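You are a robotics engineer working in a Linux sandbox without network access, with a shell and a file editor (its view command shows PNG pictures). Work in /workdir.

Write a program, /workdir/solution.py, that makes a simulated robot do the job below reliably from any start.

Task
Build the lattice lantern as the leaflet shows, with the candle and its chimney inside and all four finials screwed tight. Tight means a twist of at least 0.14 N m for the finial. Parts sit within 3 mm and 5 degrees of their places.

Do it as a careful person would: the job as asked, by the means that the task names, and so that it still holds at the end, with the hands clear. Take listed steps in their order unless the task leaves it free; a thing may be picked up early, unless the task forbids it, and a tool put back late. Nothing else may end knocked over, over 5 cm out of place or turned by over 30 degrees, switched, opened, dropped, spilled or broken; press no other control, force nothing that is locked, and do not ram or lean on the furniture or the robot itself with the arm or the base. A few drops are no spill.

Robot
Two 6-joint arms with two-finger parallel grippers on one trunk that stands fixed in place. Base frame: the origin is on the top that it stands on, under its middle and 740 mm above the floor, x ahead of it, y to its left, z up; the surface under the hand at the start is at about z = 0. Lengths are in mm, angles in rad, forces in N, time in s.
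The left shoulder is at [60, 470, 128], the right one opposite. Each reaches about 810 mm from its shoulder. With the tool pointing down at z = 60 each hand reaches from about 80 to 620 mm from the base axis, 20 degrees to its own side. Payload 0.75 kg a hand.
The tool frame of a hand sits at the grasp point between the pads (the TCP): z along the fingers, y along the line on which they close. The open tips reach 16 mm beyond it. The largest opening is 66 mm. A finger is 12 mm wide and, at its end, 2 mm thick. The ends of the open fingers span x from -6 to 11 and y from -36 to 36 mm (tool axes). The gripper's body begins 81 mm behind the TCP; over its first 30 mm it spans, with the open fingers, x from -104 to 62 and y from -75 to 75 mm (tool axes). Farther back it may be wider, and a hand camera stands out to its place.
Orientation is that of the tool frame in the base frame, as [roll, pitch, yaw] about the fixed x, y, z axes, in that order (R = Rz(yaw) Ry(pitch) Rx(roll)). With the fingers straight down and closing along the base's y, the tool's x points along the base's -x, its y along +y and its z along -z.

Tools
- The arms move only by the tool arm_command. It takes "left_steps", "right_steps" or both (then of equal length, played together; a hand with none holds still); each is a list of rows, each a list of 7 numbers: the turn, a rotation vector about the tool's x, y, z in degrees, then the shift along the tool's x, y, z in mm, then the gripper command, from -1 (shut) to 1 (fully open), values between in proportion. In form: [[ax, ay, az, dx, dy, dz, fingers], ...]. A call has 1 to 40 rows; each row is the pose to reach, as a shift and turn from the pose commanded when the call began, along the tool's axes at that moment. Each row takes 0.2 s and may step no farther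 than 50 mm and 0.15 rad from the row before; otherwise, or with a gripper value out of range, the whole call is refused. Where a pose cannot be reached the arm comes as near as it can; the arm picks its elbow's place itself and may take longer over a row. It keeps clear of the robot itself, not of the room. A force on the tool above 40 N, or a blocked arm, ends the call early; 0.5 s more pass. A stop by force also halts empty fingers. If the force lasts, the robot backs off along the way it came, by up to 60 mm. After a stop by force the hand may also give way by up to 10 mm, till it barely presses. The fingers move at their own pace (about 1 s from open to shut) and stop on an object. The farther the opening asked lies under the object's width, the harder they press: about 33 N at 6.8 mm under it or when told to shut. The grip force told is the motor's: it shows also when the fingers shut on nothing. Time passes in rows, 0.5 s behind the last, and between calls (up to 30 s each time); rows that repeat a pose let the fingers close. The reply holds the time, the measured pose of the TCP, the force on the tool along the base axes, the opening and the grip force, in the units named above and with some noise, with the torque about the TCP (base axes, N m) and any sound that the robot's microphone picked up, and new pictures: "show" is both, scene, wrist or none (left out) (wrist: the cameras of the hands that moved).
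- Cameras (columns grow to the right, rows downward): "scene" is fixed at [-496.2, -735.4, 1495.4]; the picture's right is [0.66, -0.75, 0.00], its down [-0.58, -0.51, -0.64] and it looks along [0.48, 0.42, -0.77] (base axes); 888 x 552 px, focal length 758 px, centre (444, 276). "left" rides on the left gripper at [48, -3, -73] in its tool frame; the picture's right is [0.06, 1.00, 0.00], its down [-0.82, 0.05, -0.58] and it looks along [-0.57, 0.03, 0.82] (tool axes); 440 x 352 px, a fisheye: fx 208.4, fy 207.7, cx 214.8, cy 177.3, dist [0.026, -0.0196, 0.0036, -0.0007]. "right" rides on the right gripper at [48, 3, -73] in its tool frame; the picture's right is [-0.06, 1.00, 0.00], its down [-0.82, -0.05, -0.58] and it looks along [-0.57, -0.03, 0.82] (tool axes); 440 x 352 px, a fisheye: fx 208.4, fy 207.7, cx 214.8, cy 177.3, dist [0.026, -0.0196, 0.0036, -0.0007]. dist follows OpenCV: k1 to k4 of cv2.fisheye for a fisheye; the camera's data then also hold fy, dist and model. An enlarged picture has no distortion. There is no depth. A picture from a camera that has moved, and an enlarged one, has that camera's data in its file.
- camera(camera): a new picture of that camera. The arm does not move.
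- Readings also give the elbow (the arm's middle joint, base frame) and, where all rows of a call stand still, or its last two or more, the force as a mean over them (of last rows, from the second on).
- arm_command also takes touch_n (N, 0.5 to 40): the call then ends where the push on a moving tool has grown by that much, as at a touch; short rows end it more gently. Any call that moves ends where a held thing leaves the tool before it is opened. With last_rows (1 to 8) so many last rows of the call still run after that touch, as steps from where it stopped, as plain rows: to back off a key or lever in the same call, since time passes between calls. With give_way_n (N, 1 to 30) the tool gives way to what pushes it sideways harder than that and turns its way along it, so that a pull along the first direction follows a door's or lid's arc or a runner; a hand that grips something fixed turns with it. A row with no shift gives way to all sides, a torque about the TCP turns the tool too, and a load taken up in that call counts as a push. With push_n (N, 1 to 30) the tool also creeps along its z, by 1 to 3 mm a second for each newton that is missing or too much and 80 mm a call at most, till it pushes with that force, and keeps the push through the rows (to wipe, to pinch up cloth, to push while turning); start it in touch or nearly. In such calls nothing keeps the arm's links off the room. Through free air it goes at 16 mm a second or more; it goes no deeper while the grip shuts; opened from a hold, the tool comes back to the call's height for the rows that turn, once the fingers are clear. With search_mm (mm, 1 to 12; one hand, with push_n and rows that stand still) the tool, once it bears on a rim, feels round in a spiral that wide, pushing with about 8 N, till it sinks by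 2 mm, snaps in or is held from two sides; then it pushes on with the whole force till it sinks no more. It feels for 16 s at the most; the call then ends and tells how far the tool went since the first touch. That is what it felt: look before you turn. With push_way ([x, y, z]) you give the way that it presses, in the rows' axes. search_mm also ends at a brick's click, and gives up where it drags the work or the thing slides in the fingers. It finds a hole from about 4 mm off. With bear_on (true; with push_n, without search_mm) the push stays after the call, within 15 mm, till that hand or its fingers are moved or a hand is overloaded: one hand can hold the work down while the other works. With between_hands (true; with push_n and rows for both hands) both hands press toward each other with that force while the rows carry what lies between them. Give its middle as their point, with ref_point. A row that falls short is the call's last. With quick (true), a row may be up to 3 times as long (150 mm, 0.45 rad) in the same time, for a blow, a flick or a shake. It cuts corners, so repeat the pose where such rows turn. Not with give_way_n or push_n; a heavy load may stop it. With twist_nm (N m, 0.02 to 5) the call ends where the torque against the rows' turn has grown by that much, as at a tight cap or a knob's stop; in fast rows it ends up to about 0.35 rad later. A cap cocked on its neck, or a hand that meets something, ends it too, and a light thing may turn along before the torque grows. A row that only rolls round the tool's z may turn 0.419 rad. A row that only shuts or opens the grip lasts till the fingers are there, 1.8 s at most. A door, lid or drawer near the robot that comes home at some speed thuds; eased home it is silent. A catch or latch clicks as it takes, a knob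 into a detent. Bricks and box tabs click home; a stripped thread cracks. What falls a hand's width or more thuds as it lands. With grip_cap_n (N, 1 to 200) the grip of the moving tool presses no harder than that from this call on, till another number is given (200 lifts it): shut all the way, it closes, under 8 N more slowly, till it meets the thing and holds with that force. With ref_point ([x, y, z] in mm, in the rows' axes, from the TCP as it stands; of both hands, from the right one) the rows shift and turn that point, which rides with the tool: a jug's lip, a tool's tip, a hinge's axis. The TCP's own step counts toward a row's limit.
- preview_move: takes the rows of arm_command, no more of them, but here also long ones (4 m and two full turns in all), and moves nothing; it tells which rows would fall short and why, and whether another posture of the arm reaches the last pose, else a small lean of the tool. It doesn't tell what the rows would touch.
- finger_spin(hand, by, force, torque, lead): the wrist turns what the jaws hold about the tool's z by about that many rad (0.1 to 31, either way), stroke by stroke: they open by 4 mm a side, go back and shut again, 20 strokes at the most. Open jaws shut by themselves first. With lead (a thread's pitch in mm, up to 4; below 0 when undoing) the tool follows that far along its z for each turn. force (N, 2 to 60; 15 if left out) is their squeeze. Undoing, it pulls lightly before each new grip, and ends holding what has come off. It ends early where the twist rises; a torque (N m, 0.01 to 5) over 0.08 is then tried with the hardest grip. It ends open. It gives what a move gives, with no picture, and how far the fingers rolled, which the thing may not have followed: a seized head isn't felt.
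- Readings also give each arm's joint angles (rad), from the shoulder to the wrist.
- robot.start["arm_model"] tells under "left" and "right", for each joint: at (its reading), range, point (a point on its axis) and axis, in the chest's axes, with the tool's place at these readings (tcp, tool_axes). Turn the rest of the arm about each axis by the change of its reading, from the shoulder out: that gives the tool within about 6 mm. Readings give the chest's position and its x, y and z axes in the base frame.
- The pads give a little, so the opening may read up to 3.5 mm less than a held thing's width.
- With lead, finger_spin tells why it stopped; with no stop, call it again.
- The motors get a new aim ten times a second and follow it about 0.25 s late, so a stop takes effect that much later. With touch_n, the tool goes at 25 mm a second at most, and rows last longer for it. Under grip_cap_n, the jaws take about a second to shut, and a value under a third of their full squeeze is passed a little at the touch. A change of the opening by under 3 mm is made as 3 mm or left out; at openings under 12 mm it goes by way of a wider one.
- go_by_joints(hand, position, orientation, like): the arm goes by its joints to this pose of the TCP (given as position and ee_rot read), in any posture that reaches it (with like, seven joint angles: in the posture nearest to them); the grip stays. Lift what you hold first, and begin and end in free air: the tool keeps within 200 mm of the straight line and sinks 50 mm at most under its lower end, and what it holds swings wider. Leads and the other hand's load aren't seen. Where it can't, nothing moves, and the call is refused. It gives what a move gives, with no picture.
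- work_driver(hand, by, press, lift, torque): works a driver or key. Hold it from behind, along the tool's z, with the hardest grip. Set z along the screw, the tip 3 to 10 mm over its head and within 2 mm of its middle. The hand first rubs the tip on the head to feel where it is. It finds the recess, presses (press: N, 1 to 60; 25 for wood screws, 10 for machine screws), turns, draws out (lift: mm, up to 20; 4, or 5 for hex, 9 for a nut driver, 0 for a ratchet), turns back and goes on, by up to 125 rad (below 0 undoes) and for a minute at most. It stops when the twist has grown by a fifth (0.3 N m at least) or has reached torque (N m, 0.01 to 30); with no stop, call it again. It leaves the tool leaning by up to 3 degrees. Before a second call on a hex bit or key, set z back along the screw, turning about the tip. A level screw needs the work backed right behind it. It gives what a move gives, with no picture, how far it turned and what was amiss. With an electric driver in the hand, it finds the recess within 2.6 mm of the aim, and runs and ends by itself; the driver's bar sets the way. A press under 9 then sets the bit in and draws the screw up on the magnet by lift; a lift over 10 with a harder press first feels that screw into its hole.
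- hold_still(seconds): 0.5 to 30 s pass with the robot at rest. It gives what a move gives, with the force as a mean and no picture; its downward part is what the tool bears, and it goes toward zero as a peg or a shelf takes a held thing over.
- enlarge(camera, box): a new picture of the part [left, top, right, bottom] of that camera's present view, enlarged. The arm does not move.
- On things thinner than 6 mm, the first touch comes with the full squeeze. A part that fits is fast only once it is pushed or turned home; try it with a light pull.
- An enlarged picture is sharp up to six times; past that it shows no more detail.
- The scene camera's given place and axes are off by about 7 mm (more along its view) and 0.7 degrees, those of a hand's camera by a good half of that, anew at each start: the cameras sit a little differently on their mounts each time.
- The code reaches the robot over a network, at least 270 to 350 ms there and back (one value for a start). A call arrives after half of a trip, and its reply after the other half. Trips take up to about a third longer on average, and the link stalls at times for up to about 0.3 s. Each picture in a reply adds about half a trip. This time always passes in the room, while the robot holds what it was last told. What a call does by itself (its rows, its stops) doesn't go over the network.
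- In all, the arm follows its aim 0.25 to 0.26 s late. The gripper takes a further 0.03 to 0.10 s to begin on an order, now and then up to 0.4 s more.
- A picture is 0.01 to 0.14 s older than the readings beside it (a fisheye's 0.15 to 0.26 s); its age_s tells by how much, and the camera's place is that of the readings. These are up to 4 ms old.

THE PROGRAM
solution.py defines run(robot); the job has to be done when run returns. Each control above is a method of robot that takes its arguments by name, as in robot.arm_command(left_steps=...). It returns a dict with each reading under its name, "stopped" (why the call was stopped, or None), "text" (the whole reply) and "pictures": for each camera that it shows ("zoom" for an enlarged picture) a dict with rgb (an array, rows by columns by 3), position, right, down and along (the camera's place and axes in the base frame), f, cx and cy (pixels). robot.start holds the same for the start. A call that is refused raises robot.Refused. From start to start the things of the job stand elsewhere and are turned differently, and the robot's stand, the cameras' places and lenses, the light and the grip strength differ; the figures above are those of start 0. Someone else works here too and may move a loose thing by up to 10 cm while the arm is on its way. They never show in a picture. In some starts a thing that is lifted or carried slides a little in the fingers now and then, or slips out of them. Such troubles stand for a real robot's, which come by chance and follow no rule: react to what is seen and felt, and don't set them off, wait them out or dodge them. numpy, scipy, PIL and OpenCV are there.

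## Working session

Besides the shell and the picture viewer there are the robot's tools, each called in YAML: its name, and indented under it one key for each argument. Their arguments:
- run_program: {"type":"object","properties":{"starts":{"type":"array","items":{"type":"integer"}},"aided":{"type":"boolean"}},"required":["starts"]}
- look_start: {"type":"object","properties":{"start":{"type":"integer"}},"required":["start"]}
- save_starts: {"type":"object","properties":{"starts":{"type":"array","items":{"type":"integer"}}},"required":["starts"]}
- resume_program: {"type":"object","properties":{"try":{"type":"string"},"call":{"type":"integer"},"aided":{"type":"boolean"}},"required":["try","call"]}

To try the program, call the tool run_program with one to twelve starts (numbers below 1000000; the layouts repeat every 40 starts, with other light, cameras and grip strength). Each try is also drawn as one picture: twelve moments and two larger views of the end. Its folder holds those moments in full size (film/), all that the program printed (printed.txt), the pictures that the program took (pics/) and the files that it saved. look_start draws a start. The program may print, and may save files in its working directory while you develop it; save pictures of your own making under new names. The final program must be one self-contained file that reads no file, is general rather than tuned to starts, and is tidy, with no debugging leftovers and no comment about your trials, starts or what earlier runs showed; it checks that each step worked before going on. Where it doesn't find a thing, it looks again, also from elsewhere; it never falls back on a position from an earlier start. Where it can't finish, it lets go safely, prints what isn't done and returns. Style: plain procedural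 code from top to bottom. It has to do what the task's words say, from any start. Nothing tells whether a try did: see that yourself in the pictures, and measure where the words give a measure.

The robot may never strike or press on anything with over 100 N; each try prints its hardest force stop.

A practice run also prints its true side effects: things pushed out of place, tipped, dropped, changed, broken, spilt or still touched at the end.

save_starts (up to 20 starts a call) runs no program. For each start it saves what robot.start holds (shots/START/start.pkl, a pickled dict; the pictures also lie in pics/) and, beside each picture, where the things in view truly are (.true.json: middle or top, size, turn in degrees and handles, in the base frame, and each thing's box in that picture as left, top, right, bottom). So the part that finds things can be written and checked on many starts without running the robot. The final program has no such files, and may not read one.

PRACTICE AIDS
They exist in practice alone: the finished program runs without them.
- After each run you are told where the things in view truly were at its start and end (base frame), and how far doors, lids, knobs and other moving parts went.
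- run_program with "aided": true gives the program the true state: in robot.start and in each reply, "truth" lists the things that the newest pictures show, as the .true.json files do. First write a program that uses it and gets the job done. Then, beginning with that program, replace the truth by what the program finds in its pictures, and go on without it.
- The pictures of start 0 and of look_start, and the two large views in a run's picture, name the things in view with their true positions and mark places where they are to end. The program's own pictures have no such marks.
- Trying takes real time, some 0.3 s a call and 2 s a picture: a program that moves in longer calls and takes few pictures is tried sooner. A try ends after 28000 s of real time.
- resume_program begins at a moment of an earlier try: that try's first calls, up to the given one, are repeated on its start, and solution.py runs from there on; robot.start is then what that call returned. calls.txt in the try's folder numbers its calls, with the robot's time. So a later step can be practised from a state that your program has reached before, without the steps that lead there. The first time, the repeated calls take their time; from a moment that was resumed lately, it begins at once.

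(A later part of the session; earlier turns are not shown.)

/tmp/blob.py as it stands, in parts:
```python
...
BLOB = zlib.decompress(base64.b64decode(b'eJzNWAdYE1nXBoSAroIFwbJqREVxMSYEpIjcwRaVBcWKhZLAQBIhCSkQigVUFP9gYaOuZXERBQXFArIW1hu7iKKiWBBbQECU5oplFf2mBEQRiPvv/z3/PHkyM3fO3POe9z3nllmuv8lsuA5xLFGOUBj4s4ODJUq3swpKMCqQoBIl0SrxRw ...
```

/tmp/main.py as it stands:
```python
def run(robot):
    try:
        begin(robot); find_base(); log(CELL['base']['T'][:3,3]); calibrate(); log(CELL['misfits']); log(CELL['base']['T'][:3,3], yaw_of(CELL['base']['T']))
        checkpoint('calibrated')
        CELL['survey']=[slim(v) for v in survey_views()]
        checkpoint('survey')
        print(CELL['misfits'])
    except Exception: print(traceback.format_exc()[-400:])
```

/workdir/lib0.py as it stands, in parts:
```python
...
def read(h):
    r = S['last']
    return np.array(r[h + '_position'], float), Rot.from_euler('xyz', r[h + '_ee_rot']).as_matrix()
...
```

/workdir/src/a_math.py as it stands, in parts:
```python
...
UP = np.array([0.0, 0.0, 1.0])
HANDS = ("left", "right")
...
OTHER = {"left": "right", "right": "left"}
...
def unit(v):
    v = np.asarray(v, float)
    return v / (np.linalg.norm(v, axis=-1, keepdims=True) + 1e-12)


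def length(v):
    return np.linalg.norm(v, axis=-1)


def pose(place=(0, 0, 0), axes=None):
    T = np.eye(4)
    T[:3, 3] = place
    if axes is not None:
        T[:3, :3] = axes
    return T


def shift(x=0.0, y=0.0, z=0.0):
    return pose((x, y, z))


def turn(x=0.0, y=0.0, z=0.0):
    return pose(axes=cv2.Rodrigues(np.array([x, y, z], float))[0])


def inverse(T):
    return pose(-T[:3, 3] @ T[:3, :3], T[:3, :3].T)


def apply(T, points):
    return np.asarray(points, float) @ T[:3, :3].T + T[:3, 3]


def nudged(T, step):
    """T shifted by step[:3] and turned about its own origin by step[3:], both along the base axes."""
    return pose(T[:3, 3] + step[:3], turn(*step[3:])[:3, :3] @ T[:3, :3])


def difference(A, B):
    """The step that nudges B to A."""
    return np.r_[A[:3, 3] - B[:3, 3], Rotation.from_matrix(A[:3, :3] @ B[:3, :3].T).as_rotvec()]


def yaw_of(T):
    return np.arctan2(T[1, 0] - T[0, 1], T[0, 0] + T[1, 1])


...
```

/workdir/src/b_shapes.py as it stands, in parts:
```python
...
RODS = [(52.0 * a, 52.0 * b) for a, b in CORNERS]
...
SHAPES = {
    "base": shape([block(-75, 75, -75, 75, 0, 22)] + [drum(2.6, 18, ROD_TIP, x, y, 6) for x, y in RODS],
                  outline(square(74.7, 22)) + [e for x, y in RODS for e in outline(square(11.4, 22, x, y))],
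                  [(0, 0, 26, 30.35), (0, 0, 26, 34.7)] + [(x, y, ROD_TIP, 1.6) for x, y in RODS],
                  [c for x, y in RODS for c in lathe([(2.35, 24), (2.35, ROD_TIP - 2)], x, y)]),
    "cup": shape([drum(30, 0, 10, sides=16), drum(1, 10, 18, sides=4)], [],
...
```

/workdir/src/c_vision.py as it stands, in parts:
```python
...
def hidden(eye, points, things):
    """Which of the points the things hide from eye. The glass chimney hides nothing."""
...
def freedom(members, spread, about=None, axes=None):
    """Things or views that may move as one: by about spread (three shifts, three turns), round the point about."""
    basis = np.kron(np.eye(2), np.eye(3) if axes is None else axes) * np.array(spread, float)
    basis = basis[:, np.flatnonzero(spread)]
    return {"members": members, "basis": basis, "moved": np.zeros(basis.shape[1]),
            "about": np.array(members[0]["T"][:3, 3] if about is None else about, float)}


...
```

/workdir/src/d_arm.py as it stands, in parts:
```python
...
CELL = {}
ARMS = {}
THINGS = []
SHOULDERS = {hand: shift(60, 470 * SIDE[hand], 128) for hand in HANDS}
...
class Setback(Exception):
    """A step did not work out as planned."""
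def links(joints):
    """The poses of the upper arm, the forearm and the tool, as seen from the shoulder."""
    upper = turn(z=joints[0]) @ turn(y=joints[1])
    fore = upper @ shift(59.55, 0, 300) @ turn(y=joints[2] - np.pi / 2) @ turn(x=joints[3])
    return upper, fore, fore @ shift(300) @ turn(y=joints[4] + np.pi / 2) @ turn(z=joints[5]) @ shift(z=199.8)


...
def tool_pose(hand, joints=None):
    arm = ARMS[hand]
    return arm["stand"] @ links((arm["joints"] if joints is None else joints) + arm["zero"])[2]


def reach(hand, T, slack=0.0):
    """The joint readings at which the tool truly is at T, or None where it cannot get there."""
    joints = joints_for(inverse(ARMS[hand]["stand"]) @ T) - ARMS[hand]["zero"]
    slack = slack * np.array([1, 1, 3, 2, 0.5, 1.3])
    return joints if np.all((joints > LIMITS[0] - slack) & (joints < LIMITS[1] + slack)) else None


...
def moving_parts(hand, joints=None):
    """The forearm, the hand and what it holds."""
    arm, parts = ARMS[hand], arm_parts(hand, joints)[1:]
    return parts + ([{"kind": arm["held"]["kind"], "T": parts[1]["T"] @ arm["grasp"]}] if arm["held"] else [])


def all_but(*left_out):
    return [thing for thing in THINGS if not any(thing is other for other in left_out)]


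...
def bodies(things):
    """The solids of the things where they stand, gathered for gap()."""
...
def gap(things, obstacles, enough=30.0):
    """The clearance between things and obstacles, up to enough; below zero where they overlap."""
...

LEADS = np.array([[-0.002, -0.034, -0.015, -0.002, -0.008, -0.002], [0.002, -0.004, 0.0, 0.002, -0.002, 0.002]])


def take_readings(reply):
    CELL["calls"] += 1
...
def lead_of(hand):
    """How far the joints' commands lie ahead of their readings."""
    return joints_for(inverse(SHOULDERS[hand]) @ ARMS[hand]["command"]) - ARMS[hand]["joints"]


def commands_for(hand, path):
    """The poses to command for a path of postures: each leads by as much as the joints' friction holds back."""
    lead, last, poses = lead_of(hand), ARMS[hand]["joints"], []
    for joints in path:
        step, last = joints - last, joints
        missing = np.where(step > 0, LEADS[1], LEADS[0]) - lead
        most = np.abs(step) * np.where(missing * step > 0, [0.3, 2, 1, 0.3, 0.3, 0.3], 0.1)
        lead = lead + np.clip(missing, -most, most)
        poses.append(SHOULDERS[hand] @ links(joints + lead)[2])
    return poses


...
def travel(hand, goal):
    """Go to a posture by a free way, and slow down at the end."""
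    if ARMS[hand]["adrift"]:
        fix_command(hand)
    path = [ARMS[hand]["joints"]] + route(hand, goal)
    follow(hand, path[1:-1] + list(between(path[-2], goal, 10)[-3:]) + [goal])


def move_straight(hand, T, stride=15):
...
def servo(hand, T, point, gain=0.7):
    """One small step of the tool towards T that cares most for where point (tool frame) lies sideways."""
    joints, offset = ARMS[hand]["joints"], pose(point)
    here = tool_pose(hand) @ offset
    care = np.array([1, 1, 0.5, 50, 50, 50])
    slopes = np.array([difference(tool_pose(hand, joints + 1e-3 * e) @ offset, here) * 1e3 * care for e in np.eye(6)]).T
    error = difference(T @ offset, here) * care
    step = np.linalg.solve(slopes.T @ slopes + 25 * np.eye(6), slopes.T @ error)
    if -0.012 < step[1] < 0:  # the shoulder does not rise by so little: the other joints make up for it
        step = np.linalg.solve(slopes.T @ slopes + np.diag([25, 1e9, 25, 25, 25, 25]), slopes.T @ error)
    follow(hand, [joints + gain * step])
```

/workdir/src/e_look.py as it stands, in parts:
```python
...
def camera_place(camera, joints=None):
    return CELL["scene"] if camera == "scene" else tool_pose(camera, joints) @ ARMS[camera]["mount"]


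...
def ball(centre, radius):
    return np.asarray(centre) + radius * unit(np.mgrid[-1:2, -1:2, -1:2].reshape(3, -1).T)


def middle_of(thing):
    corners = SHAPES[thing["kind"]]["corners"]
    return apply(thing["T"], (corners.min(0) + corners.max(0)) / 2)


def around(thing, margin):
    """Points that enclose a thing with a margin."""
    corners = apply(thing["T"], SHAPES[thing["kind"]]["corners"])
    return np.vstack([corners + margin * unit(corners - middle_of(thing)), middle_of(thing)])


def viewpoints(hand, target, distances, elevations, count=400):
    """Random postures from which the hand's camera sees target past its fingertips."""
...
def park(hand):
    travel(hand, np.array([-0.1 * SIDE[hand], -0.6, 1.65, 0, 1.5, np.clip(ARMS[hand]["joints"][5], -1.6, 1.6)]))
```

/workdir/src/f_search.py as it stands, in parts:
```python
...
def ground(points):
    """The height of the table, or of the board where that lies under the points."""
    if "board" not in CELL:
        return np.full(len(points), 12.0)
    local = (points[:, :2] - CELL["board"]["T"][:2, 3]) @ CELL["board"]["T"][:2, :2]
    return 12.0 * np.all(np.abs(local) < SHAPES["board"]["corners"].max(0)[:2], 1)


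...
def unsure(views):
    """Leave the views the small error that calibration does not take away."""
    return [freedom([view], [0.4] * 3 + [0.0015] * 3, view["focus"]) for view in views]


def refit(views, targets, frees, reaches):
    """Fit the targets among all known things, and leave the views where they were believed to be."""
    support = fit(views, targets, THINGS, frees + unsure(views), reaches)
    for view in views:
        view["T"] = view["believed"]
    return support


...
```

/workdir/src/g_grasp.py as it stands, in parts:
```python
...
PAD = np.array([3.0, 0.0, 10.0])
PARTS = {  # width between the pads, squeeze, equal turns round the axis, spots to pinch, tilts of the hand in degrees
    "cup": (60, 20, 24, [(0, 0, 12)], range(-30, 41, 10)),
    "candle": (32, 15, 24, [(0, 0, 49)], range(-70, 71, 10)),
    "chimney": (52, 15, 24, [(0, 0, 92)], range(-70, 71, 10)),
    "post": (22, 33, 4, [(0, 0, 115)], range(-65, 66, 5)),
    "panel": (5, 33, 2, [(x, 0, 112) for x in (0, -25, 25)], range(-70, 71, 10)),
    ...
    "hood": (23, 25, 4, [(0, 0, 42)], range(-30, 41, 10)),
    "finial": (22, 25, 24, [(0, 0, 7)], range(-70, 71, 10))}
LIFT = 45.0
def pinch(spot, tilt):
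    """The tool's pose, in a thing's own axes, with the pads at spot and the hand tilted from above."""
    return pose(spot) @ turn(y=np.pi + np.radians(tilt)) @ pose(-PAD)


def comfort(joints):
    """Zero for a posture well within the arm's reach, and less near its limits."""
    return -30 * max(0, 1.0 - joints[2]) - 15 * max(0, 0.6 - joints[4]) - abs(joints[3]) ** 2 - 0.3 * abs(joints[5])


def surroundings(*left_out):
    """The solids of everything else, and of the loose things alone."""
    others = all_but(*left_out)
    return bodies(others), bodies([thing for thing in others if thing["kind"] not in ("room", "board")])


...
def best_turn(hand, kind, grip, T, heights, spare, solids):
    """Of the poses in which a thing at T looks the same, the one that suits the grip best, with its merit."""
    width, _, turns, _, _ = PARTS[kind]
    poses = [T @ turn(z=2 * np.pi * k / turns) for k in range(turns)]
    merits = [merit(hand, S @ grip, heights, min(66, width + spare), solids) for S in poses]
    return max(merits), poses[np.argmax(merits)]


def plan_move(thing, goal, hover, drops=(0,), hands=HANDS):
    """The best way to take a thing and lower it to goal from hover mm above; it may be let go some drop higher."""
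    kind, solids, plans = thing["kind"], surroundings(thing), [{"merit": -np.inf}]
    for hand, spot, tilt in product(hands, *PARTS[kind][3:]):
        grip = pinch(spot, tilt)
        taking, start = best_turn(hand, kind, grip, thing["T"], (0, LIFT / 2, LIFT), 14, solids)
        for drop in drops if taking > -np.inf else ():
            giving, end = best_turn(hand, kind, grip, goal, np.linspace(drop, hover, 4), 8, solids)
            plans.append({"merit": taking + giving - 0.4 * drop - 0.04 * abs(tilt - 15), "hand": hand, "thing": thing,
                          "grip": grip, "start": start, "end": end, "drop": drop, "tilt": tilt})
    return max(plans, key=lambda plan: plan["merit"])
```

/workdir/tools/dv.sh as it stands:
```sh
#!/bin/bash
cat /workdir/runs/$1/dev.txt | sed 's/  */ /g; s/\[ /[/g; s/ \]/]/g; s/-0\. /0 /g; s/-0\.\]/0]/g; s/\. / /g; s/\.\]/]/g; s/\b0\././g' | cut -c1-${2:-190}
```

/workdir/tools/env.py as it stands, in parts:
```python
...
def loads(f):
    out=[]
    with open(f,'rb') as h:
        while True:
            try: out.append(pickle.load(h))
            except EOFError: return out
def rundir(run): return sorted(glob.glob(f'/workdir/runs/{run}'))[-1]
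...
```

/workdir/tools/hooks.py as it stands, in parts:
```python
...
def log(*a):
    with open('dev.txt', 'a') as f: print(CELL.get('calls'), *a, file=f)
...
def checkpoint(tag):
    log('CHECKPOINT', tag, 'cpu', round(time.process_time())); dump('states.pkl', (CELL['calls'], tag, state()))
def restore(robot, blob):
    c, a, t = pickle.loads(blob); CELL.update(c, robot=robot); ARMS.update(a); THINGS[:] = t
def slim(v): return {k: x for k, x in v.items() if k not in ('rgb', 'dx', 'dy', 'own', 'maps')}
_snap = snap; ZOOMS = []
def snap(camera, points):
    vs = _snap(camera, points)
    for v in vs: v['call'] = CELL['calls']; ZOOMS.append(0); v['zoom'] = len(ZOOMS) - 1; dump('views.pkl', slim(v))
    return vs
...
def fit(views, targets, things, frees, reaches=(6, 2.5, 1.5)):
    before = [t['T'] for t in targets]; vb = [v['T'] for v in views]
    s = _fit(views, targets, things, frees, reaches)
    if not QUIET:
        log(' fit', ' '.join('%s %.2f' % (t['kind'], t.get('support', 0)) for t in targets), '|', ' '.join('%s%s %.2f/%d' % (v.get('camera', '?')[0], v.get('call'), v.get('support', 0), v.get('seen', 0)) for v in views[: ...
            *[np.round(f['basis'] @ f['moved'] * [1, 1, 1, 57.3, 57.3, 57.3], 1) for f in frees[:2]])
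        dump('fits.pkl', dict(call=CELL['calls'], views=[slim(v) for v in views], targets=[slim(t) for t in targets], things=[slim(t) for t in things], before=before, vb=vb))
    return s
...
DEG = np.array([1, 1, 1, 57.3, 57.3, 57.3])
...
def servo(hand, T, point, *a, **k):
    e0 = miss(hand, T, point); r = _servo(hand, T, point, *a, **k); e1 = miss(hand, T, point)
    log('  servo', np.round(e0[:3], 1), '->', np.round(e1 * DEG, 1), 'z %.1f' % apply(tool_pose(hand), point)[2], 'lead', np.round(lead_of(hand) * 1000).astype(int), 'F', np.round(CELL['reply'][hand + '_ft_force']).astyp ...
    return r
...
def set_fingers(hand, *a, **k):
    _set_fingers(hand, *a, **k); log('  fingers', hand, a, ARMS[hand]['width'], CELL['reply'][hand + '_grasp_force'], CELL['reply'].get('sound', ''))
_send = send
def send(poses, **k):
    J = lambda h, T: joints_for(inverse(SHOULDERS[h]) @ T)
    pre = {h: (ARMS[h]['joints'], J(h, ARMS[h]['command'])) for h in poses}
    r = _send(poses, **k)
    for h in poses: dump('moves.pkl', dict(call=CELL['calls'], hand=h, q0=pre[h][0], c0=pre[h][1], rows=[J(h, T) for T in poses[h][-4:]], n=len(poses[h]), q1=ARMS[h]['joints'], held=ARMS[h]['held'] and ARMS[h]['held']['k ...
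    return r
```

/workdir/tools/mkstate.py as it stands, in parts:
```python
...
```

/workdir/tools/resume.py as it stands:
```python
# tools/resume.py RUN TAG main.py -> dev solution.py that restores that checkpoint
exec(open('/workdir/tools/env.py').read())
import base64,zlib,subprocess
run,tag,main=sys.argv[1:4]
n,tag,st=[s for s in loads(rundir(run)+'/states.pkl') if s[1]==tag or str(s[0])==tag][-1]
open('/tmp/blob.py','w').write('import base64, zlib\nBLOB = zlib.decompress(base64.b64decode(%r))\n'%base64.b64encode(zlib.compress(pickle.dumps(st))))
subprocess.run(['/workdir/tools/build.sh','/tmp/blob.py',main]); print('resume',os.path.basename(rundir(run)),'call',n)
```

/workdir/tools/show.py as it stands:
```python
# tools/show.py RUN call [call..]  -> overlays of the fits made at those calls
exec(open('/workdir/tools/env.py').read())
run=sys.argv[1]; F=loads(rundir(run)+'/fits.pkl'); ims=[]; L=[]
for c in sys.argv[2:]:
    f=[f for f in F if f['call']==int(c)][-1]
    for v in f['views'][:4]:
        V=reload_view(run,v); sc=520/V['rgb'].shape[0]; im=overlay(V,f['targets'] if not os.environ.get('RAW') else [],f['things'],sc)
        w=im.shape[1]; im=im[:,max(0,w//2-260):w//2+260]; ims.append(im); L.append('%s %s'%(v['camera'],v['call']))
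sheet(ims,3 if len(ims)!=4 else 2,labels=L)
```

```bash
cd /workdir
cat > /tmp/fr3.py <<'E'
exec(open('/workdir/tools/env.py').read())
M=[m for r in sys.argv[1:] for m in loads(rundir(r)+'/moves.pkl')]
for j in range(6):
  for sg in (-1,1):
    X=[];Y=[]
    for m in M:
        if m['n']<3: continue
        d=m['rows'][-1]-m['rows'][0]; d2=m['rows'][-1]-m['rows'][-2]
        if d[j]*sg>(0.02) and d2[j]*sg>0 and (m['q1']-m['q0'])[j]*sg>0.02:
            u,f,t=links(np.r_[0,m['q1'][1:]]); c=apply(t,(0,0,-140))
            lead=(m['rows'][-1]-m['q1'])[j]
            if abs(lead)<.07: X.append([1,[0,c[0],c[0]-f[0,3],t[1,2]*100,t[0,2]*100,0][j]]); Y.append(lead*1e3)
    X=np.array(X);Y=np.array(Y)
    if len(Y)>2:
        b=least_squares(lambda b:X@b-Y,[0,0],loss='soft_l1',f_scale=3).x; print(j,sg,len(Y),'median %.1f'%np.median(Y),'fit %.1f %+.4f*x'%tuple(b),'x',X[:,1].min().round(),X[:,1].max().round(),'res %.1f'%(1.48*np.median(abs(X@b-Y))))
E
python3 /tmp/fr3.py 015_start3
```

```text
1 -1 3 median -38.4 fit -25.3 -0.0338*x x 322.0 363.0 res 3.7
2 -1 8 median -14.2 fit -6.4 -0.0280*x x 270.0 325.0 res 7.3
2 1 9 median 5.5 fit -40.2 +0.1525*x x 260.0 334.0 res 3.6
3 -1 3 median -5.2 fit -53.4 -1.3943*x x -54.0 -33.0 res 14.2
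3 1 3 median -1.6 fit -18.9 -0.3128*x x -63.0 -53.0 res 1.0
4 -1 11 median -5.1 fit -6.8 +0.0872*x x -27.0 62.0 res 6.6
4 1 8 median 3.7 fit 5.9 -0.0847*x x -26.0 54.0 res 2.7
5 -1 7 median -2.6 fit -3.4 +0.0000*x x 0 0 res 3.6
5 1 8 median 5.6 fit 5.6 +0.0000*x x 0 0 res 2.3
```

```bash
cd /workdir && python3 - <<'E'
p='src/d_arm.py'; s=open(p).read()
s=s.replace('''LEADS = np.array([[-0.002, -0.034, -0.015, -0.002, -0.008, -0.002], [0.002, -0.004, 0.0, 0.002, -0.002, 0.002]])


''','')
a=s.index('def commands_for'); b=s.index('def send')
s=s[:a]+'''def friction(joints):
    """The leads at which the joints begin to move backwards and forwards."""
    radius = length(apply(links(joints)[2], (0, 0, -140))[:2])
    return np.array([[-3, -8 - 0.08 * radius, -15, -5, -7, -4], [3, -3, 3, 5, 2, 4]]) / 1000


def commands_for(hand, path):
    """The poses to command for a path of postures: each leads by as much as the joints' friction holds back."""
    last, poses = ARMS[hand]["joints"], []
    lead = np.clip(lead_of(hand), *friction(last) + np.outer([-1, 1], [0.004, 0.008, 0.008, 0.01, 0.008, 0.008]))
    for joints in path:
        step, last = joints - last, joints
        missing = np.where(step < 0, *friction(joints)) - lead
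        most = np.abs(step) * np.where(missing * step > 0, [0.5, 3, 0.6, 0.3, 0.3, 0.3], 0.2)
        lead = lead + np.clip(missing, -most, most)
        poses.append(SHOULDERS[hand] @ links(joints + lead)[2])
    return poses


'''+s[b:]
s=s.replace("if -0.012 < step[1] < 0:","if -0.025 < step[1] < 0:")
open(p,'w').write(s)
E
cat > src/h_handle.py <<'E'

# ---------------------------------------------------------------- taking things and putting them in place

def miss(hand, T, point):
    """How far a point (tool frame) is from where it would be with the tool at T."""
    return difference(T @ pose(point), tool_pose(hand) @ pose(point))


def steer(hand, T, point, within, tries=5):
    for _ in range(tries):
        if length(miss(hand, T, point) * (1, 1, 0.2, 20, 20, 40)) < within:
            break
        servo(hand, T, point)


def look_at(points, cameras):
    return [view for camera in cameras for view in snap(camera, points)]


def grasp(plan):
    hand, thing = plan["hand"], plan["thing"]
    arm, (width, squeeze) = ARMS[hand], PARTS[thing["kind"]][:2]
    thing["T"], arm["opening"] = plan["start"], min(66.0, width + 14.0)
    travel(hand, reach(hand, shift(z=LIFT) @ thing["T"] @ plan["grip"]))
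    views = look_at(around(thing, 15), (hand, "scene"))
    if refit(views, [thing], [freedom([thing], [2, 2, 0.3, 0.01, 0.01, 0.04])], (6, 2.5, 1.5)) < 0.25:
        raise Setback(f"the {thing['kind']} is not where it was")
    tool = thing["T"] @ plan["grip"]
    move_straight(hand, shift(z=18) @ tool)
    steer(hand, shift(z=16) @ tool, PAD, 1.5, 3)
    move_straight(hand, shift(z=1) @ tool, 6)
    steer(hand, tool, PAD, 0.7, 3)
    set_fingers(hand, 0, squeeze)
    if not -4.5 < arm["width"] - width < 3:
        raise Setback(f"the fingers missed the {thing['kind']}")
    arm.update(held=thing, grasp=inverse(tool_pose(hand)) @ thing["T"])


def watch(hand, focus, radius, postures):
    """Bring the idle hand to where it sees the focus from the side, clear of the other arm in these postures."""
    other = [part for joints in postures for part in moving_parts(OTHER[hand], joints)]
    obstacles, sights = bodies(THINGS + other), all_but(ARMS[OTHER[hand]]["held"]) + other[:4]
    first = unit((camera_place(OTHER[hand], postures[0])[:3, 3] - focus)[:2])

    def worth(joints):
        eye = camera_place(hand, joints)[:3, 3]
        room = gap(moving_parts(hand, joints), obstacles, 45)
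        return (min(room - 45, 5 * (room - 30)) / 10 - 6 * hidden(eye, ball(focus, radius), sights).mean() + comfort(joints) / 3
                - 2 * (unit((eye - focus)[:2]) @ first) ** 2 - length(eye - focus) / 60)

    travel(hand, max(viewpoints(hand, focus, (150, 330), (0.3, 0.9), 1000), key=worth))


def locate(views, thing, spread, about=None, axes=None):
    """Fit the lantern and then a thing at it to the same views, so that the one is known closely against the other."""
    base, seated = CELL["base"], [other for other in all_but(thing) if "seat" in other]
    marks = [other for other in seated if other["kind"] in GUIDES.values()]
    frees = ([freedom([base] + seated, [1.5, 1.5, 0, 0, 0, 0.015])] + unsure(views)
             + [freedom([mark], [0.15, 0.15, 0, 0.001, 0.001, 0.004]) for mark in marks])
    fit(views, [base] + marks, THINGS, frees, (6, 2))
    free = freedom([thing], spread, about, axes)
    fit(views, [thing], THINGS, [free], (4 * max(spread), 2.5))
    fit(views, [thing, base] + marks, THINGS, [free] + frees, (1.5,))


def measure(hand, seat, slip):
    """Find where the held thing lies in the fingers, and where the lantern is."""
    arm, tool = ARMS[hand], tool_pose(hand)
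    points = np.vstack([around(arm["held"], 12), ball(apply(place_of(seat), (0, 0, seat["entry"] - 10)), 45)])
    locate(look_at(points, (hand, OTHER[hand], "scene")), arm["held"], slip * np.array([1, 0.4, 1, 0.008, 0.025, 0.008]),
           apply(tool, PAD), tool[:3, :3])
    arm["grasp"] = inverse(tool) @ arm["held"]["T"]


GUIDES = {"candle": "cup", "chimney": "cup", "panel": "post", "hood": "frame"}


def place_of(seat):
    """Where a part belongs, given the play of the parts that guide it."""
    T = CELL["base"]["T"] @ seat["T"]
    guides = [thing for thing in THINGS if "seat" in thing and thing["kind"] == GUIDES.get(seat["kind"])
              and length(difference(thing["T"], T)[:2]) < 60]
    tops = [apply(guide["T"] - CELL["base"]["T"] @ guide["seat"]["T"], UP * SHAPES[guide["kind"]]["corners"].max(0))
            for guide in guides]
    return shift(*np.mean(tops, 0)[:2]) @ T if guides else T


def tool_over(hand, seat, height):
    return place_of(seat) @ shift(z=height) @ inverse(ARMS[hand]["grasp"])


def height_over(thing, seat):
    return thing["T"][2, 3] - place_of(seat)[2, 3]


def sway(hand, T, sizes):
    """Press towards T while the hand sways to and fro through it, in ever new directions."""
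    command = commands_for(hand, [reach(hand, T, 0.1)])[0]
    k = np.arange(24)[:, None]
    swings = np.sin(np.pi * k / 23) * np.cos([1.0, 1.0, 0, 0.9, 0.9, 0.7] * k) * np.cos(0.3 * k - np.pi / 2 * np.arange(6))
    send({hand: [nudged(command, swing * sizes) for swing in swings]})


def enter(hand, seat):
    """Start the held thing into its seat."""
    arm, entry = ARMS[hand], seat["entry"]
    depth = min(entry, 9)
    for attempt in range(4):
        move_straight(hand, tool_over(hand, seat, entry + 7), 8)
        measure(hand, seat, 1)
        steer(hand, tool_over(hand, seat, entry + 3), arm["grasp"][:3, 3], 0.6)
        for height in (entry, entry - 2, entry - 4, entry - depth):
            if height_over(arm["held"], seat) > max(height, 1.0):
                servo(hand, tool_over(hand, seat, max(height, height_over(arm["held"], seat) - 4)), arm["grasp"][:3, 3], 0.8)
        for size in (2, 3):
            if height_over(arm["held"], seat) > entry - depth / 2:
                sway(hand, tool_over(hand, seat, entry - 6), np.array([size, size, 0, 0, 0, 0.01]))
        if height_over(arm["held"], seat) < entry - depth / 2:
            return
        move_straight(hand, tool_over(hand, seat, entry + 14), 8)
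    raise Setback(f"the {seat['kind']} does not go in")


def push_home(hand, seat, drop):
    arm, kind = ARMS[hand], seat["kind"]
    if height_over(arm["held"], seat) > drop + 30:
        set_fingers(hand, 0, 4)
        while height_over(arm["held"], seat) > drop + 12:
            before = height_over(arm["held"], seat)
            move_straight(hand, tool_over(hand, seat, max(drop + 8, before - 30)), 5)
            if height_over(arm["held"], seat) > before - 2:
                raise Setback(f"the {kind} sticks")
    move_straight(hand, tool_over(hand, seat, drop - 1), 4)
    if not drop and height_over(arm["held"], seat) > 1:
        sway(hand, tool_over(hand, seat, -2), np.array([1.5, 1.5, 0, 0.015, 0.015, 0.04]))


def let_go(hand, rise):
    arm = ARMS[hand]
    thing, arm["held"] = arm["held"], None
    set_fingers(hand, PARTS[thing["kind"]][0] + 8)
    move_straight(hand, shift(z=rise) @ tool_pose(hand), 10)


def is_seated(thing, seat):
    views = look_at(around(thing, 25), (*HANDS, "scene"))
    thing["T"] = place_of(seat) @ shift(z=2)
    locate(views, thing, [1, 1, 3, 0.015, 0.015, 0.06], middle_of(thing))
    error = difference(thing["T"], place_of(seat))
    log("RESULT", thing["kind"], error * DEG, thing["support"])
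    return np.all(np.abs(error) < (2, 2, 1.8, 0.035, 0.035, 0.06))


SEATS = [{"kind": kind, "T": T, "entry": entry, "hover": hover} for kind, entry, hover, places in (
    ("cup", 4, 130, [shift(z=22)]), ("candle", 8, 90, [shift(z=26)]), ("chimney", 14, 85, [shift(z=26)]),
    ("post", 146, 162, [shift(x, y, 16) for y in (-52, 52) for x in (52, -52)]),
    ("panel", 119, 145, [turn(z=k * np.pi / 2) @ shift(0, -52, 22) for k in (0, 1, 3, 2)]),
    ("frame", 21, 38, [shift(z=141)]), ("finial", 9, 26, [shift(x, y, 153) for x, y in RODS]),
    ("hood", 6, 50, [shift(z=147)])) for T in places]


def fill(seat):
    kind = seat["kind"]
    drops = (0, 10, 20, 30) if kind in ("post", "panel") else (0,)
    if "part" in seat:
        plan = plan_move(seat["part"], place_of(seat), LIFT)
        hand = plan["hand"]
        turns = PARTS[kind][2]
        seat["T"] = seat["T"] @ turn(z=round(yaw_of(inverse(place_of(seat)) @ plan["start"]) * turns / 2 / np.pi) * 2 * np.pi / turns)
        grasp(plan)
        sway(hand, tool_over(hand, seat, 0), np.array([1.5, 1.5, 0, 0.015, 0.015, 0.04]))
        push_home(hand, seat, 0)
        let_go(hand, LIFT)
    else:
        plan = max([plan_move(thing, place_of(seat), seat["hover"], drops) for thing in THINGS
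                    if thing["kind"] == kind and "seat" not in thing], key=lambda plan: plan["merit"])
        log("PLAN", kind, plan["hand"], plan["tilt"], plan["drop"], plan["merit"])
        hand, seat["T"] = plan["hand"], seat["T"] @ inverse(place_of(seat)) @ plan["end"]
        grasp(plan)
        move_straight(hand, shift(z=LIFT) @ tool_pose(hand), 8)
        postures = [reach(hand, tool_over(hand, seat, height), 0.1) for height in (seat["entry"], plan["drop"], seat["hover"])]
        travel(hand, postures[-1])
        watch(OTHER[hand], apply(place_of(seat), (0, 0, seat["entry"] + 5)), 25, postures)
        measure(hand, seat, 2.5)
        enter(hand, seat)
        push_home(hand, seat, plan["drop"])
        let_go(hand, LIFT if seat["entry"] > 100 else seat["hover"])
    seat["part"], plan["thing"]["seat"] = plan["thing"], seat
    done = is_seated(plan["thing"], seat)
    park(OTHER[hand])
    return done

E
cat >> tools/hooks.py <<'E'
def _wrap(name):
    f = globals()[name]
    def g(hand, T, *a, **k):
        r = f(hand, T, *a, **k); point = ARMS[hand]['grasp'][:3, 3] if ARMS[hand]['held'] else PAD
        log('  ' + name[:5], '->', np.round(miss(hand, T, point) * DEG, 1), 'z %.1f' % apply(tool_pose(hand), point)[2], 'lead', np.round(lead_of(hand) * 1000).astype(int), 'Fz %d' % CELL['reply'][hand + '_ft_force'][2])
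        return r
    globals()[name] = g
_wrap('sway'); _wrap('move_straight')
E
sed -i "s/log('  servo', np.round(e0\[:3\], 1), '->', np.round(e1 \* DEG, 1), 'z %.1f' % apply(tool_pose(hand), point)\[2\], .*/log('  servo', np.round(e1[:3], 1), 'z %.1f' % apply(tool_pose(hand), point)[2])/" tools/hooks.py
sed -i "s/k not in ('rgb', 'dx', 'dy', 'own', 'maps')/k not in ('rgb', 'dx', 'dy', 'seat', 'maps')/; s/' '.join('%s %.2f' % (t\['kind'\], t.get('support', 0)) for t in targets)/' '.join('%s %.2f' % (t['kind'], t.get('support', 0)) for t in targets[:2])/; s/    if not QUIET:/    if not QUIET and reaches[-1] < 2:/" tools/hooks.py
cat > /tmp/m1.py <<'E'
def run(robot):
    try:
        restore(robot, BLOB); base=CELL['base']
        for t in THINGS:
            if 'seat' in t:
                s=min([s for s in SEATS if s['kind']==t['kind']],key=lambda s:length(difference(s['T'],t['seat'])[:2])); s['T']=pose(s['T'][:3,3],t['seat'][:3,:3]); t['seat']=s; s['part']=t
        for seat in [SEATS[3]]+SEATS[5:12]:
            for k in range(3):
                if seat['kind']=='frame': park('left')
                if fill(seat): break
            checkpoint(seat['kind'])
    except Exception: print(traceback.format_exc()[-600:])
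E
sed -i 's/def plan_move(thing, goal, hover, drops=(0,), hands=HANDS)/def plan_move(thing, goal, hover, drops=(0,), hands=HANDS)/' src/g_grasp.py
sed -i 's/plan = plan_move(seat\["part"\], place_of(seat), LIFT)/plan = plan_move(seat["part"], place_of(seat), LIFT)\n        park(OTHER[plan["hand"]])/' src/h_handle.py
python3 tools/resume.py 015_start3 407 /tmp/m1.py
```

```text
resume 015_start3 call 407
```

resume_program:
  try: "015_start3"
  call: 407

```text
start 3: the program ran to its end; ended at 1111 s after 237 calls; force stops 0; side effects: none; picture: runs/018_start3/film.png
truly, at the start (base frame, mm): grooved post middle [380.0, 325.0, 75.0], turned -90.0 degrees; lattice panel middle [240.0, 295.0, 71.0], turned 0.0 degrees; grooved post middle [380.0, 270.0, 75.0], turned -90.0 degrees; lattice panel middle [240.0, 250.0, 71.0], turned 0.0 degrees; grooved post middle [380.0, 215.0, 75.0], turned -90.0 degrees; lattice panel middle [240.0, 205.0, 71.0], turned 0.0 degrees; grooved post middle [380.0, 160.0, 75.0], turned -90.0 degrees; lattice panel middle [240.0, 160.0, 71.0], turned 0.0 degrees; candle cup middle [170.0, -141.0, 21.0], turned 124.0 degrees; pillar candle middle [246.0, -158.0, 42.0], turned -104.0 degrees; chimney middle [241.0, -341.0, 65.0], turned 109.0 degrees; top frame middle [396.0, -176.0, 18.0], turned -172.0 degrees; copper hood middle [393.0, -340.0, 38.0], turned 112.0 degrees; finial middle [136.0, -8.0, 9.0], turned -170.0 degrees; finial middle [123.0, -271.0, 9.0], turned 176.0 degrees; finial middle [122.0, -319.0, 9.0], turned 15.0 degrees
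truly, at the end (base frame, mm): grooved post middle [379.0, -44.0, 91.0], turned -91.0 degrees; lattice panel middle [327.0, -43.0, 93.0], turned -1.0 degrees; grooved post middle [275.0, -42.0, 91.0], turned -92.0 degrees; lattice panel middle [380.0, 8.0, 93.0], turned 89.0 degrees; grooved post middle [381.0, 60.0, 91.0], turned -90.0 degrees; lattice panel middle [276.0, 10.0, 93.0], turned 89.0 degrees; grooved post middle [277.0, 62.0, 91.0], turned 88.0 degrees; lattice panel middle [329.0, 61.0, 93.0], turned 179.0 degrees; candle cup middle [328.0, 9.0, 43.0], turned -86.0 degrees; pillar candle middle [328.0, 10.0, 68.0], turned -74.0 degrees; chimney middle [329.0, 9.0, 91.0], turned -57.0 degrees; top frame middle [299.0, -177.0, 18.0], turned -171.0 degrees; copper hood middle [393.0, -340.0, 38.0], turned 112.0 degrees; finial middle [136.0, -8.0, 9.0], turned -170.0 degrees; finial middle [123.0, -271.0, 9.0], turned 176.0 degrees; finial middle [122.0, -319.0, 9.0], turned 15.0 degrees
Traceback (most recent call last):
  File "solution.py", line 1258, in run
    if fill(seat): break
       ~~~~^^^^^^
  File "solution.py", line 1172, in fill
    grasp(plan)
    ~~~~~^^^^^^
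  File "solution.py", line 1019, in grasp
    raise Setback(f"the {thing['kind']} is not where it was")
<run_path>.Setback: the frame is not where it was
```

```bash
cd /workdir && tools/dv.sh 018_start3 150 | grep -v "servo" | head -120
```

```text
412 fit post .65 | r411 .65/119 s412 .00/0 | [.1 .7 0 .2 0 .1] [0 0 0 0 0 0]
413 move_ -> [-.1 -.4 3.3 .5 -.2 .1] z 163.8 lead [1 -45 8 -3 -12 3] Fz 4
414 move_ -> [-.4 -1.2 -2.1 -.1 .2 -.3] z 152.1 lead [0 -48 10 -3 -9 9] Fz 3
418 fingers right (0, 33) 21.2 32.8 
419 sway -> [-3.6 -1.9 -5.5 -.2 .7 .5] z 33.5 lead [0 -6 6 6 -10 -5] Fz 14
420 move_ -> [-3.5 -2.3 -6.5 -.4 .6 0] z 33.5 lead [-1 -14 19 11 -13 -2] Fz 15
421 sway -> [-3.3 -2.9 -7.1 -1 .6 -.2] z 33.1 lead [2 4 9 9 -2 3] Fz 17
422 fingers right (30,) 30.0 .0 
423 move_ -> [.8 -3 -.3 -.4 -.1 -.1] z 183.4 lead [0 -27 -5 -2 2 -4] Fz -7
425 fit post .66 base .62 | r424 .60/248 s425 .65/777 | [.7 .2 1 -.2 .5 -.1] [1.1 .6 0 0 0 .2]
425 RESULT post [-1.11 -.73 2.97 -.23 .48 -.23] .657639087104205
430 fit post .66 | r429 .66/106 s430 .00/0 | [.3 .4 0 .2 -.1 -.3] [0 0 -.1 0 0 0]
431 move_ -> [.3 1.2 -.7 -.1 .2 0] z 164.7 lead [-2 -41 -7 -4 -2 1] Fz 5
432 move_ -> [.2 1.1 -1.4 -.4 .2 .1] z 148.4 lead [-1 -3 -8 -4 1 0] Fz 5
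436 fingers right (0, 33) 21.2 33.3 
437 sway -> [-.9 -.3 .7 .2 -.1 .1] z 27.3 lead [2 -20 6 -3 -10 0] Fz 0
438 move_ -> [-.8 -.1 2 .1 .1 -.1] z 25.0 lead [2 -48 2 0 -4 0] Fz 1
439 fingers right (30,) 30.0 .0 
440 move_ -> [.1 -.8 -2.2 -.4 -.1 -.1] z 188.1 lead [1 -41 -9 0 0 -2] Fz -6
442 fit post .68 base .65 | r441 .66/217 s442 .66/779 | [.5 -.3 -2.3 -.3 .1 .7] [.1 -.1 0 0 0 .2]
442 RESULT post [.2 -.68 -.27 -.29 .08 .52] .6757151567169712
443 CHECKPOINT post cpu 2
447 fit post .48 | l446 .47/126 s447 .48/394 | [.5 -.2 -.1 -.2 -.2 -.2] [-.2 .1 .1 0 0 0]
448 move_ -> [-.1 0 1.7 -.3 -.1 0] z 164.7 lead [-3 -47 5 2 -10 -3] Fz 4
449 move_ -> [-.3 1.8 -4 .2 .4 -.1] z 153.4 lead [1 -49 17 -3 -14 1] Fz 4
453 fingers left (0, 33) 21.2 33.2 
454 sway -> [-2.2 .6 -9.3 .9 .6 .2] z 37.3 lead [0 -21 0 -1 -3 -4] Fz 5
455 move_ -> [-1.5 .9 -6.3 .6 .4 -.1] z 33.3 lead [-4 8 2 0 -4 -4] Fz 5
456 sway -> [-3.2 .8 -6.9 .3 .8 .2] z 32.9 lead [-3 10 12 -8 -9 -7] Fz 6
457 fingers left (30,) 30.0 .0 
458 move_ -> [1.4 2.4 2 .1 -.3 0] z 190.4 lead [1 -9 -11 -2 2 7] Fz -8
461 fit post .60 base .56 | l459 .62/317 r460 .62/1198 s461 .64/1690 | [.5 .1 -1.8 .1 -.1 -.5] [.4 .4 0 0 0 .1]
461 RESULT post [.3 -.22 .24 .08 -.15 -.54] .602970219250418
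462 CHECKPOINT post cpu 3
466 fit post .66 | l465 .62/173 s466 .67/388 | [.2 -.2 .1 .1 0 -.1] [-.1 .1 -.1 0 0 0]
467 move_ -> [1.1 1.1 .5 .1 .2 0] z 161.6 lead [7 -3 1 -1 -2 8] Fz 5
469 move_ -> [-2 0 -1.9 .1 .2 0] z 147.1 lead [4 -8 11 -4 -11 5] Fz 5
473 fingers left (0, 33) 21.2 33.3 
474 sway -> [-.2 .7 -1.4 .3 .2 .3] z 29.4 lead [-2 -34 0 -3 -1 -3] Fz 0
475 move_ -> [-.3 .6 -2.3 .2 .3 0] z 29.3 lead [1 -13 1 -6 0 -1] Fz 0
476 sway -> [.3 1.1 -2.9 .4 -.2 -.2] z 28.9 lead [-2 0 7 2 -5 -1] Fz 16
477 fingers left (30,) 30.0 .2 
478 move_ -> [-.7 .8 .8 -.1 .1 .1] z 186.9 lead [0 -8 -9 -2 1 -6] Fz -8
481 fit post .74 base .63 | l479 .65/272 r480 .68/828 s481 .66/2027 | [-.1 -.3 -1.9 .2 -.2 -.4] [-.3 .1 0 0 0 .1]
481 RESULT post [.45 -.02 .05 .2 -.19 -.55] .737451115695205
482 CHECKPOINT post cpu 5
482 PLAN panel left -70 20 -27.69817946939045
485 fit panel .72 | l484 .80/155 s485 .66/227 | [-.3 -.4 -.1 -.1 .2 .1] [0 -.1 .1 0 0 0]
486 move_ -> [1.6 1 .3 .8 -.2 .2] z 141.7 lead [7 0 3 10 -5 9] Fz 7
489 move_ -> [.1 1.3 -.2 .2 -.2 -.3] z 125.2 lead [1 -6 10 9 -6 -4] Fz 7
493 fingers left (0, 33) 3.6 32.8 
494 move_ -> [1.9 1.9 1.2 0 -.4 .1] z 55.8 lead [0 -27 -10 2 6 3] Fz -11
499 fit panel .68 base .56 | l497 .70/275 r498 .57/781 s499 .67/1406 | [1.6 -.9 -.8 0 3.9 -.2] [.2 0 0 0 0 .1]
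500 move_ -> [.7 2.3 2 .1 -.3 .1] z 158.0 lead [-3 -56 12 11 -5 -6] Fz 2
503 fit panel .68 base .58 | l501 .71/288 r502 .57/744 s503 .67/1396 | [-.3 0 -.4 0 -.1 0] [-.1 -.2 0 0 0 0]
511 sway -> [-.7 -1.1 10.5 -1 -.1 .1] z 136.5 lead [-1 -18 -7 7 4 0] Fz 3
512 fingers left (0, 4) 4.4 5.9 
513 move_ -> [-.5 -.1 3.3 -.5 -.1 -.2] z 103.8 lead [-3 -15 13 7 -7 -12] Fz 3
514 move_ -> [1.1 0 3.5 -.2 -.1 .1] z 70.4 lead [-2 -7 -1 5 -5 0] Fz 4
515 move_ -> [1 .6 2.1 -.2 -.1 .1] z 59.9 lead [1 -7 5 6 -6 -5] Fz 5
516 move_ -> [-.3 .8 2.5 -.2 -.1 .2] z 50.5 lead [0 -8 5 5 -3 -6] Fz 5
517 fingers left (13,) 12.4 .0 
518 move_ -> [-1.2 -.6 1.4 -.1 .3 -.1] z 203.3 lead [-1 -51 -20 -2 3 9] Fz -8
521 fit panel .64 base .66 | l519 .66/242 r520 .60/1126 s521 .65/1085 | [.3 -.1 -2 .2 -.2 -.1] [.2 .1 0 0 0 0]
521 RESULT panel [.34 .09 -.02 .23 -.19 -.05] .6444035812395211
522 CHECKPOINT panel cpu 9
522 PLAN panel left 40 10 -17.5633550711133
525 fit panel .64 | l524 .62/220 s525 .65/228 | [-.4 -.8 -.1 -.3 .1 -.2] [0 -.1 0 0 0 0]
526 move_ -> [-2 .8 .9 .1 .5 .1] z 141.0 lead [-3 -5 7 -9 -1 2] Fz 5
529 move_ -> [-1 2 -1 .1 -.2 0] z 126.0 lead [3 -9 13 -3 -8 6] Fz 5
532 fingers left (0, 33) 3.6 33.1 
533 move_ -> [-1.3 .6 1.5 -.1 .3 -.5] z 55.4 lead [2 -37 -17 -4 11 3] Fz -8
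538 fit panel .65 base .50 | l536 .59/271 r537 .65/615 s538 .67/233 | [.6 1 -5 -.1 -.3 0] [-.2 -.3 0 0 0 0]
539 move_ -> [-2 .5 2.4 -.2 -.1 -.1] z 157.6 lead [-3 -54 12 -6 -9 5] Fz 9
542 fit panel .63 base .50 | l540 .61/307 r541 .64/702 s542 .66/204 | [-.1 .3 -.2 0 .1 .1] [.3 .4 0 0 0 .1]
548 fingers left (0, 4) 4.4 5.7 
549 move_ -> [-1.4 0 -1.7 -.1 .3 -.2] z 117.0 lead [1 -47 9 -12 -7 11] Fz 6
550 move_ -> [-.7 .9 -3.1 .3 .3 0] z 90.1 lead [1 -29 4 -4 -5 3] Fz 2
551 move_ -> [-1.7 .1 1 -.1 .4 .2] z 59.1 lead [1 -6 5 -8 -4 -1] Fz 6
552 move_ -> [-1.3 .7 2.4 -.1 .1 -.3] z 49.6 lead [3 -8 4 -9 0 7] Fz 5
553 move_ -> [-.3 -.3 1.1 -.1 0 -.1] z 41.9 lead [3 -7 3 -8 -4 6] Fz 6
554 fingers left (13,) 12.4 .1 
555 move_ -> [-2.3 -1.1 -.2 -.1 .3 -.4] z 203.2 lead [1 -46 -15 -2 6 0] Fz -8
558 fit panel .56 base .52 | l556 .58/629 r557 .51/925 s558 .73/227 | [-.3 .8 -2 0 .1 -.2] [-.2 -.2 0 0 0 .1]
558 RESULT panel [-.15 .8 .04 0 .06 -.27] .5646202000969212
559 CHECKPOINT panel cpu 12
559 PLAN panel left 20 0 -8.39679711261942
562 fit panel .67 | l561 .69/220 s562 .64/229 | [-.5 -1 0 -.4 .2 -.1] [0 0 0 0 0 0]
563 move_ -> [-1.6 0 -.4 0 .6 .1] z 142.4 lead [4 -1 4 -10 -2 5] Fz 6
565 move_ -> [-.9 -.6 0 .4 .2 .1] z 125.0 lead [0 1 -1 -6 -1 -3] Fz 6
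568 fingers left (0, 33) 3.6 33.2 
569 move_ -> [-.9 .4 .4 .2 .3 -.3] z 56.6 lead [-1 -33 -20 -4 10 -1] Fz -8
574 fit panel .64 base .53 | l572 .54/588 r573 .60/1217 s574 .62/1049 | [.6 .7 .8 .2 .1 .1] [-.1 .3 0 0 0 -.1]
575 move_ -> [1.9 1 .1 0 -.3 -.2] z 159.9 lead [-2 -48 7 -3 -10 3] Fz 11
578 fit panel .64 base .54 | l576 .56/565 r577 .60/1219 s578 .62/1082 | [-.1 .2 -.1 0 0 .1] [.1 0 0 0 0 0]
588 sway -> [-.5 -.2 -.4 .3 .1 .1] z 147.4 lead [0 -39 -3 -3 -1 -2] Fz 5
589 fingers left (0, 4) 4.4 5.9 
590 move_ -> [-1.2 .8 -.5 .2 .2 0] z 117.9 lead [-2 -43 1 -4 -1 1] Fz 7
591 move_ -> [.9 1.4 -1.8 .3 .1 .4] z 89.7 lead [-1 -41 4 -2 -6 -2] Fz 6
592 move_ -> [-.5 1.3 -3.9 .6 .3 .1] z 63.6 lead [-1 -7 1 -2 -2 -1] Fz 7
593 move_ -> [-1.3 .5 .3 .2 .2 -.1] z 41.7 lead [-1 -1 -2 -4 2 1] Fz 5
594 move_ -> [.1 1 .2 .1 0 .2] z 32.8 lead [-2 -5 5 -2 -4 -3] Fz 3
595 fingers left (13,) 12.8 .2 
596 move_ -> [-.5 .3 -1.5 0 .2 0] z 188.6 lead [-2 -45 -9 -3 -1 -3] Fz -8
599 fit panel .64 base .58 | l597 .56/762 r598 .63/1354 s599 .63/989 | [-.3 .4 -1.7 0 -.1 0] [-.1 -.2 0 0 0 0]
599 RESULT panel [-.08 .59 .31 -.02 -.12 .05] .6434929531092564
600 CHECKPOINT panel cpu 17
600 PLAN panel left 30 0 -8.02298185957393
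603 fit panel .63 | l602 .58/233 s603 .67/276 | [-.6 -1 0 -.4 .2 -.2] [0 0 0 0 0 0]
604 move_ -> [-1 -.1 -1.2 .3 .4 -.1] z 143.2 lead [-1 2 3 -7 -4 3] Fz 6
605 move_ -> [-1 .3 .4 .3 .1 0] z 124.6 lead [-4 -3 3 -6 -2 0] Fz 5
607 fingers left (0, 33) 3.6 33.2 
608 move_ -> [.5 1.8 .1 .2 .4 .1] z 56.9 lead [2 -37 -18 -6 10 -2] Fz -7
614 fit panel .71 base .45 | l612 .50/345 r613 .63/606 s614 .62/740 | [.4 .1 -1.2 .2 -4.1 .3] [.1 .1 0 0 0 0]
615 move_ -> [-1.5 1.8 -.7 .3 .3 0] z 160.7 lead [4 -8 5 -8 -2 6] Fz 6
618 fit panel .71 base .46 | l616 .51/429 r617 .61/581 s618 .62/731 | [-.1 .1 -.3 -.1 .3 0] [.3 .2 0 0 0 0]
627 sway -> [-.6 -.6 -5 .9 0 .1] z 152.0 lead [0 -28 -4 4 1 -7] Fz 5
628 sway -> [.5 -.4 3.5 -.8 -.1 -.2] z 143.5 lead [1 -16 0 -1 -8 -4] Fz -10
629 fingers left (0, 4) 4.4 5.7 
630 move_ -> [.4 1.2 0 0 0 .3] z 113.7 lead [2 -45 4 0 -5 -6] Fz 6
```

```bash
cd /workdir
python3 - <<'E'
p='src/g_grasp.py'; s=open(p).read()
s=s.replace('''"finial": (22, 25, 24, [(0, 0, 7)], range(-70, 71, 10))}''','''"finial": (22, 25, 24, [(1.5, 0, 10), (-1.5, 0, 10)], (-100, -70, -60, -30, 0, 30, 60, 70, 100))}''')
a=s.index('def plan_move')
s=s[:a]+'''def plan_move(thing, goal, hover, drops=(0,), pinches=None, rights_itself=0):
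    """The best way to take a thing and lower it to goal from hover mm above; it may be let go some drop higher."""
    kind, solids, plans = thing["kind"], surroundings(thing), [{"merit": -np.inf}]
    for hand, (spot, tilt) in product(HANDS, pinches or product(*PARTS[kind][3:])):
        grip = pinch(spot, tilt)
        lean = np.radians(np.clip(abs(tilt) - 38, 0, rights_itself))
        rock = shift(z=PARTS[kind][0] / 2 * np.sin(lean)) @ turn(y=-np.sign(tilt) * lean)
        taking, start = best_turn(hand, kind, grip, thing["T"], (0, LIFT / 2, LIFT), 14, solids)
        for drop in drops if taking > -np.inf else ():
            giving, end = best_turn(hand, kind, rock @ grip, goal, np.linspace(drop, hover, 4), 8, solids)
            plans.append({"merit": taking + giving - 0.4 * drop - 0.04 * abs(tilt - 15), "hand": hand, "thing": thing,
                          "grip": grip, "start": start, "end": end @ rock, "drop": drop, "tilt": tilt})
    return max(plans, key=lambda plan: plan["merit"])

'''
s=s.replace('''    poses = [T @ turn(z=2 * np.pi * k / turns) for k in range(turns)]
''','''    level = np.arctan2(T[2, 1], T[2, 0]) if turns > 4 else 0
    poses = [T @ turn(z=level + 2 * np.pi * k / turns) for k in range(turns)]
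''')
open(p,'w').write(s)
p='src/h_handle.py'; s=open(p).read()
s+='''
def set_down(plan):
    hand = plan["hand"]
    arm = ARMS[hand]
    grasp(plan)
    move_straight(hand, shift(z=LIFT) @ tool_pose(hand), 8)
    travel(hand, reach(hand, shift(z=LIFT) @ plan["end"] @ plan["grip"]))
    tool = plan["end"] @ inverse(arm["grasp"])
    move_straight(hand, shift(z=8) @ tool, 8)
    move_straight(hand, shift(z=-1) @ tool, 3)
    steer(hand, shift(z=-1) @ tool, PAD, 0.3, 1)
    let_go(hand, LIFT)
    plan["thing"]["T"] = pose(np.r_[plan["thing"]["T"][:2, 3], ground(plan["thing"]["T"][None, :3, 3])])
    log(refit(look_at(around(plan["thing"], 20), (hand, "scene")), [plan["thing"]], [freedom([plan["thing"]], [3, 3, 0, 0, 0, 0])], (10, 3, 1.5)))

'''
open(p,'w').write(s)
E
cat > /tmp/m1.py <<'E'
def run(robot):
    try:
        restore(robot, BLOB); base=CELL['base']; relink()
        park('left')
        try: fill(SEATS[11])
        except Setback:
            f=next(t for t in THINGS if t['kind']=='frame'); f['T']=shift(301.4,-178,12)@turn(z=np.radians(9)); fill(SEATS[11])
        checkpoint('frame')
        for f,xy in zip([t for t in THINGS if t['kind']=='finial'][::-1],[(270,-290),(300,-190),(190,-100)]):
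            plan=plan_move(f,shift(*xy,12),LIFT,rights_itself=24); log('PLAN',plan['merit'],plan.get('hand'),plan.get('tilt'))
            if 'hand' in plan: park(OTHER[plan['hand']]); set_down(plan)
        checkpoint('stood')
    except Exception: print(traceback.format_exc()[-600:]); checkpoint('end')
E
cat >> tools/hooks.py <<'E'
def relink():
    for t in THINGS:
        if 'seat' in t:
            k = min(range(len(SEATS)), key=lambda k: 1000 * (SEATS[k]['kind'] != t['kind']) + length(difference(SEATS[k]['T'], t['seat']['T'])[:2])); SEATS[k] = t['seat']
E
python3 tools/resume.py 018_start3 panel /tmp/m1.py
```

```text
resume 018_start3 call 640
```

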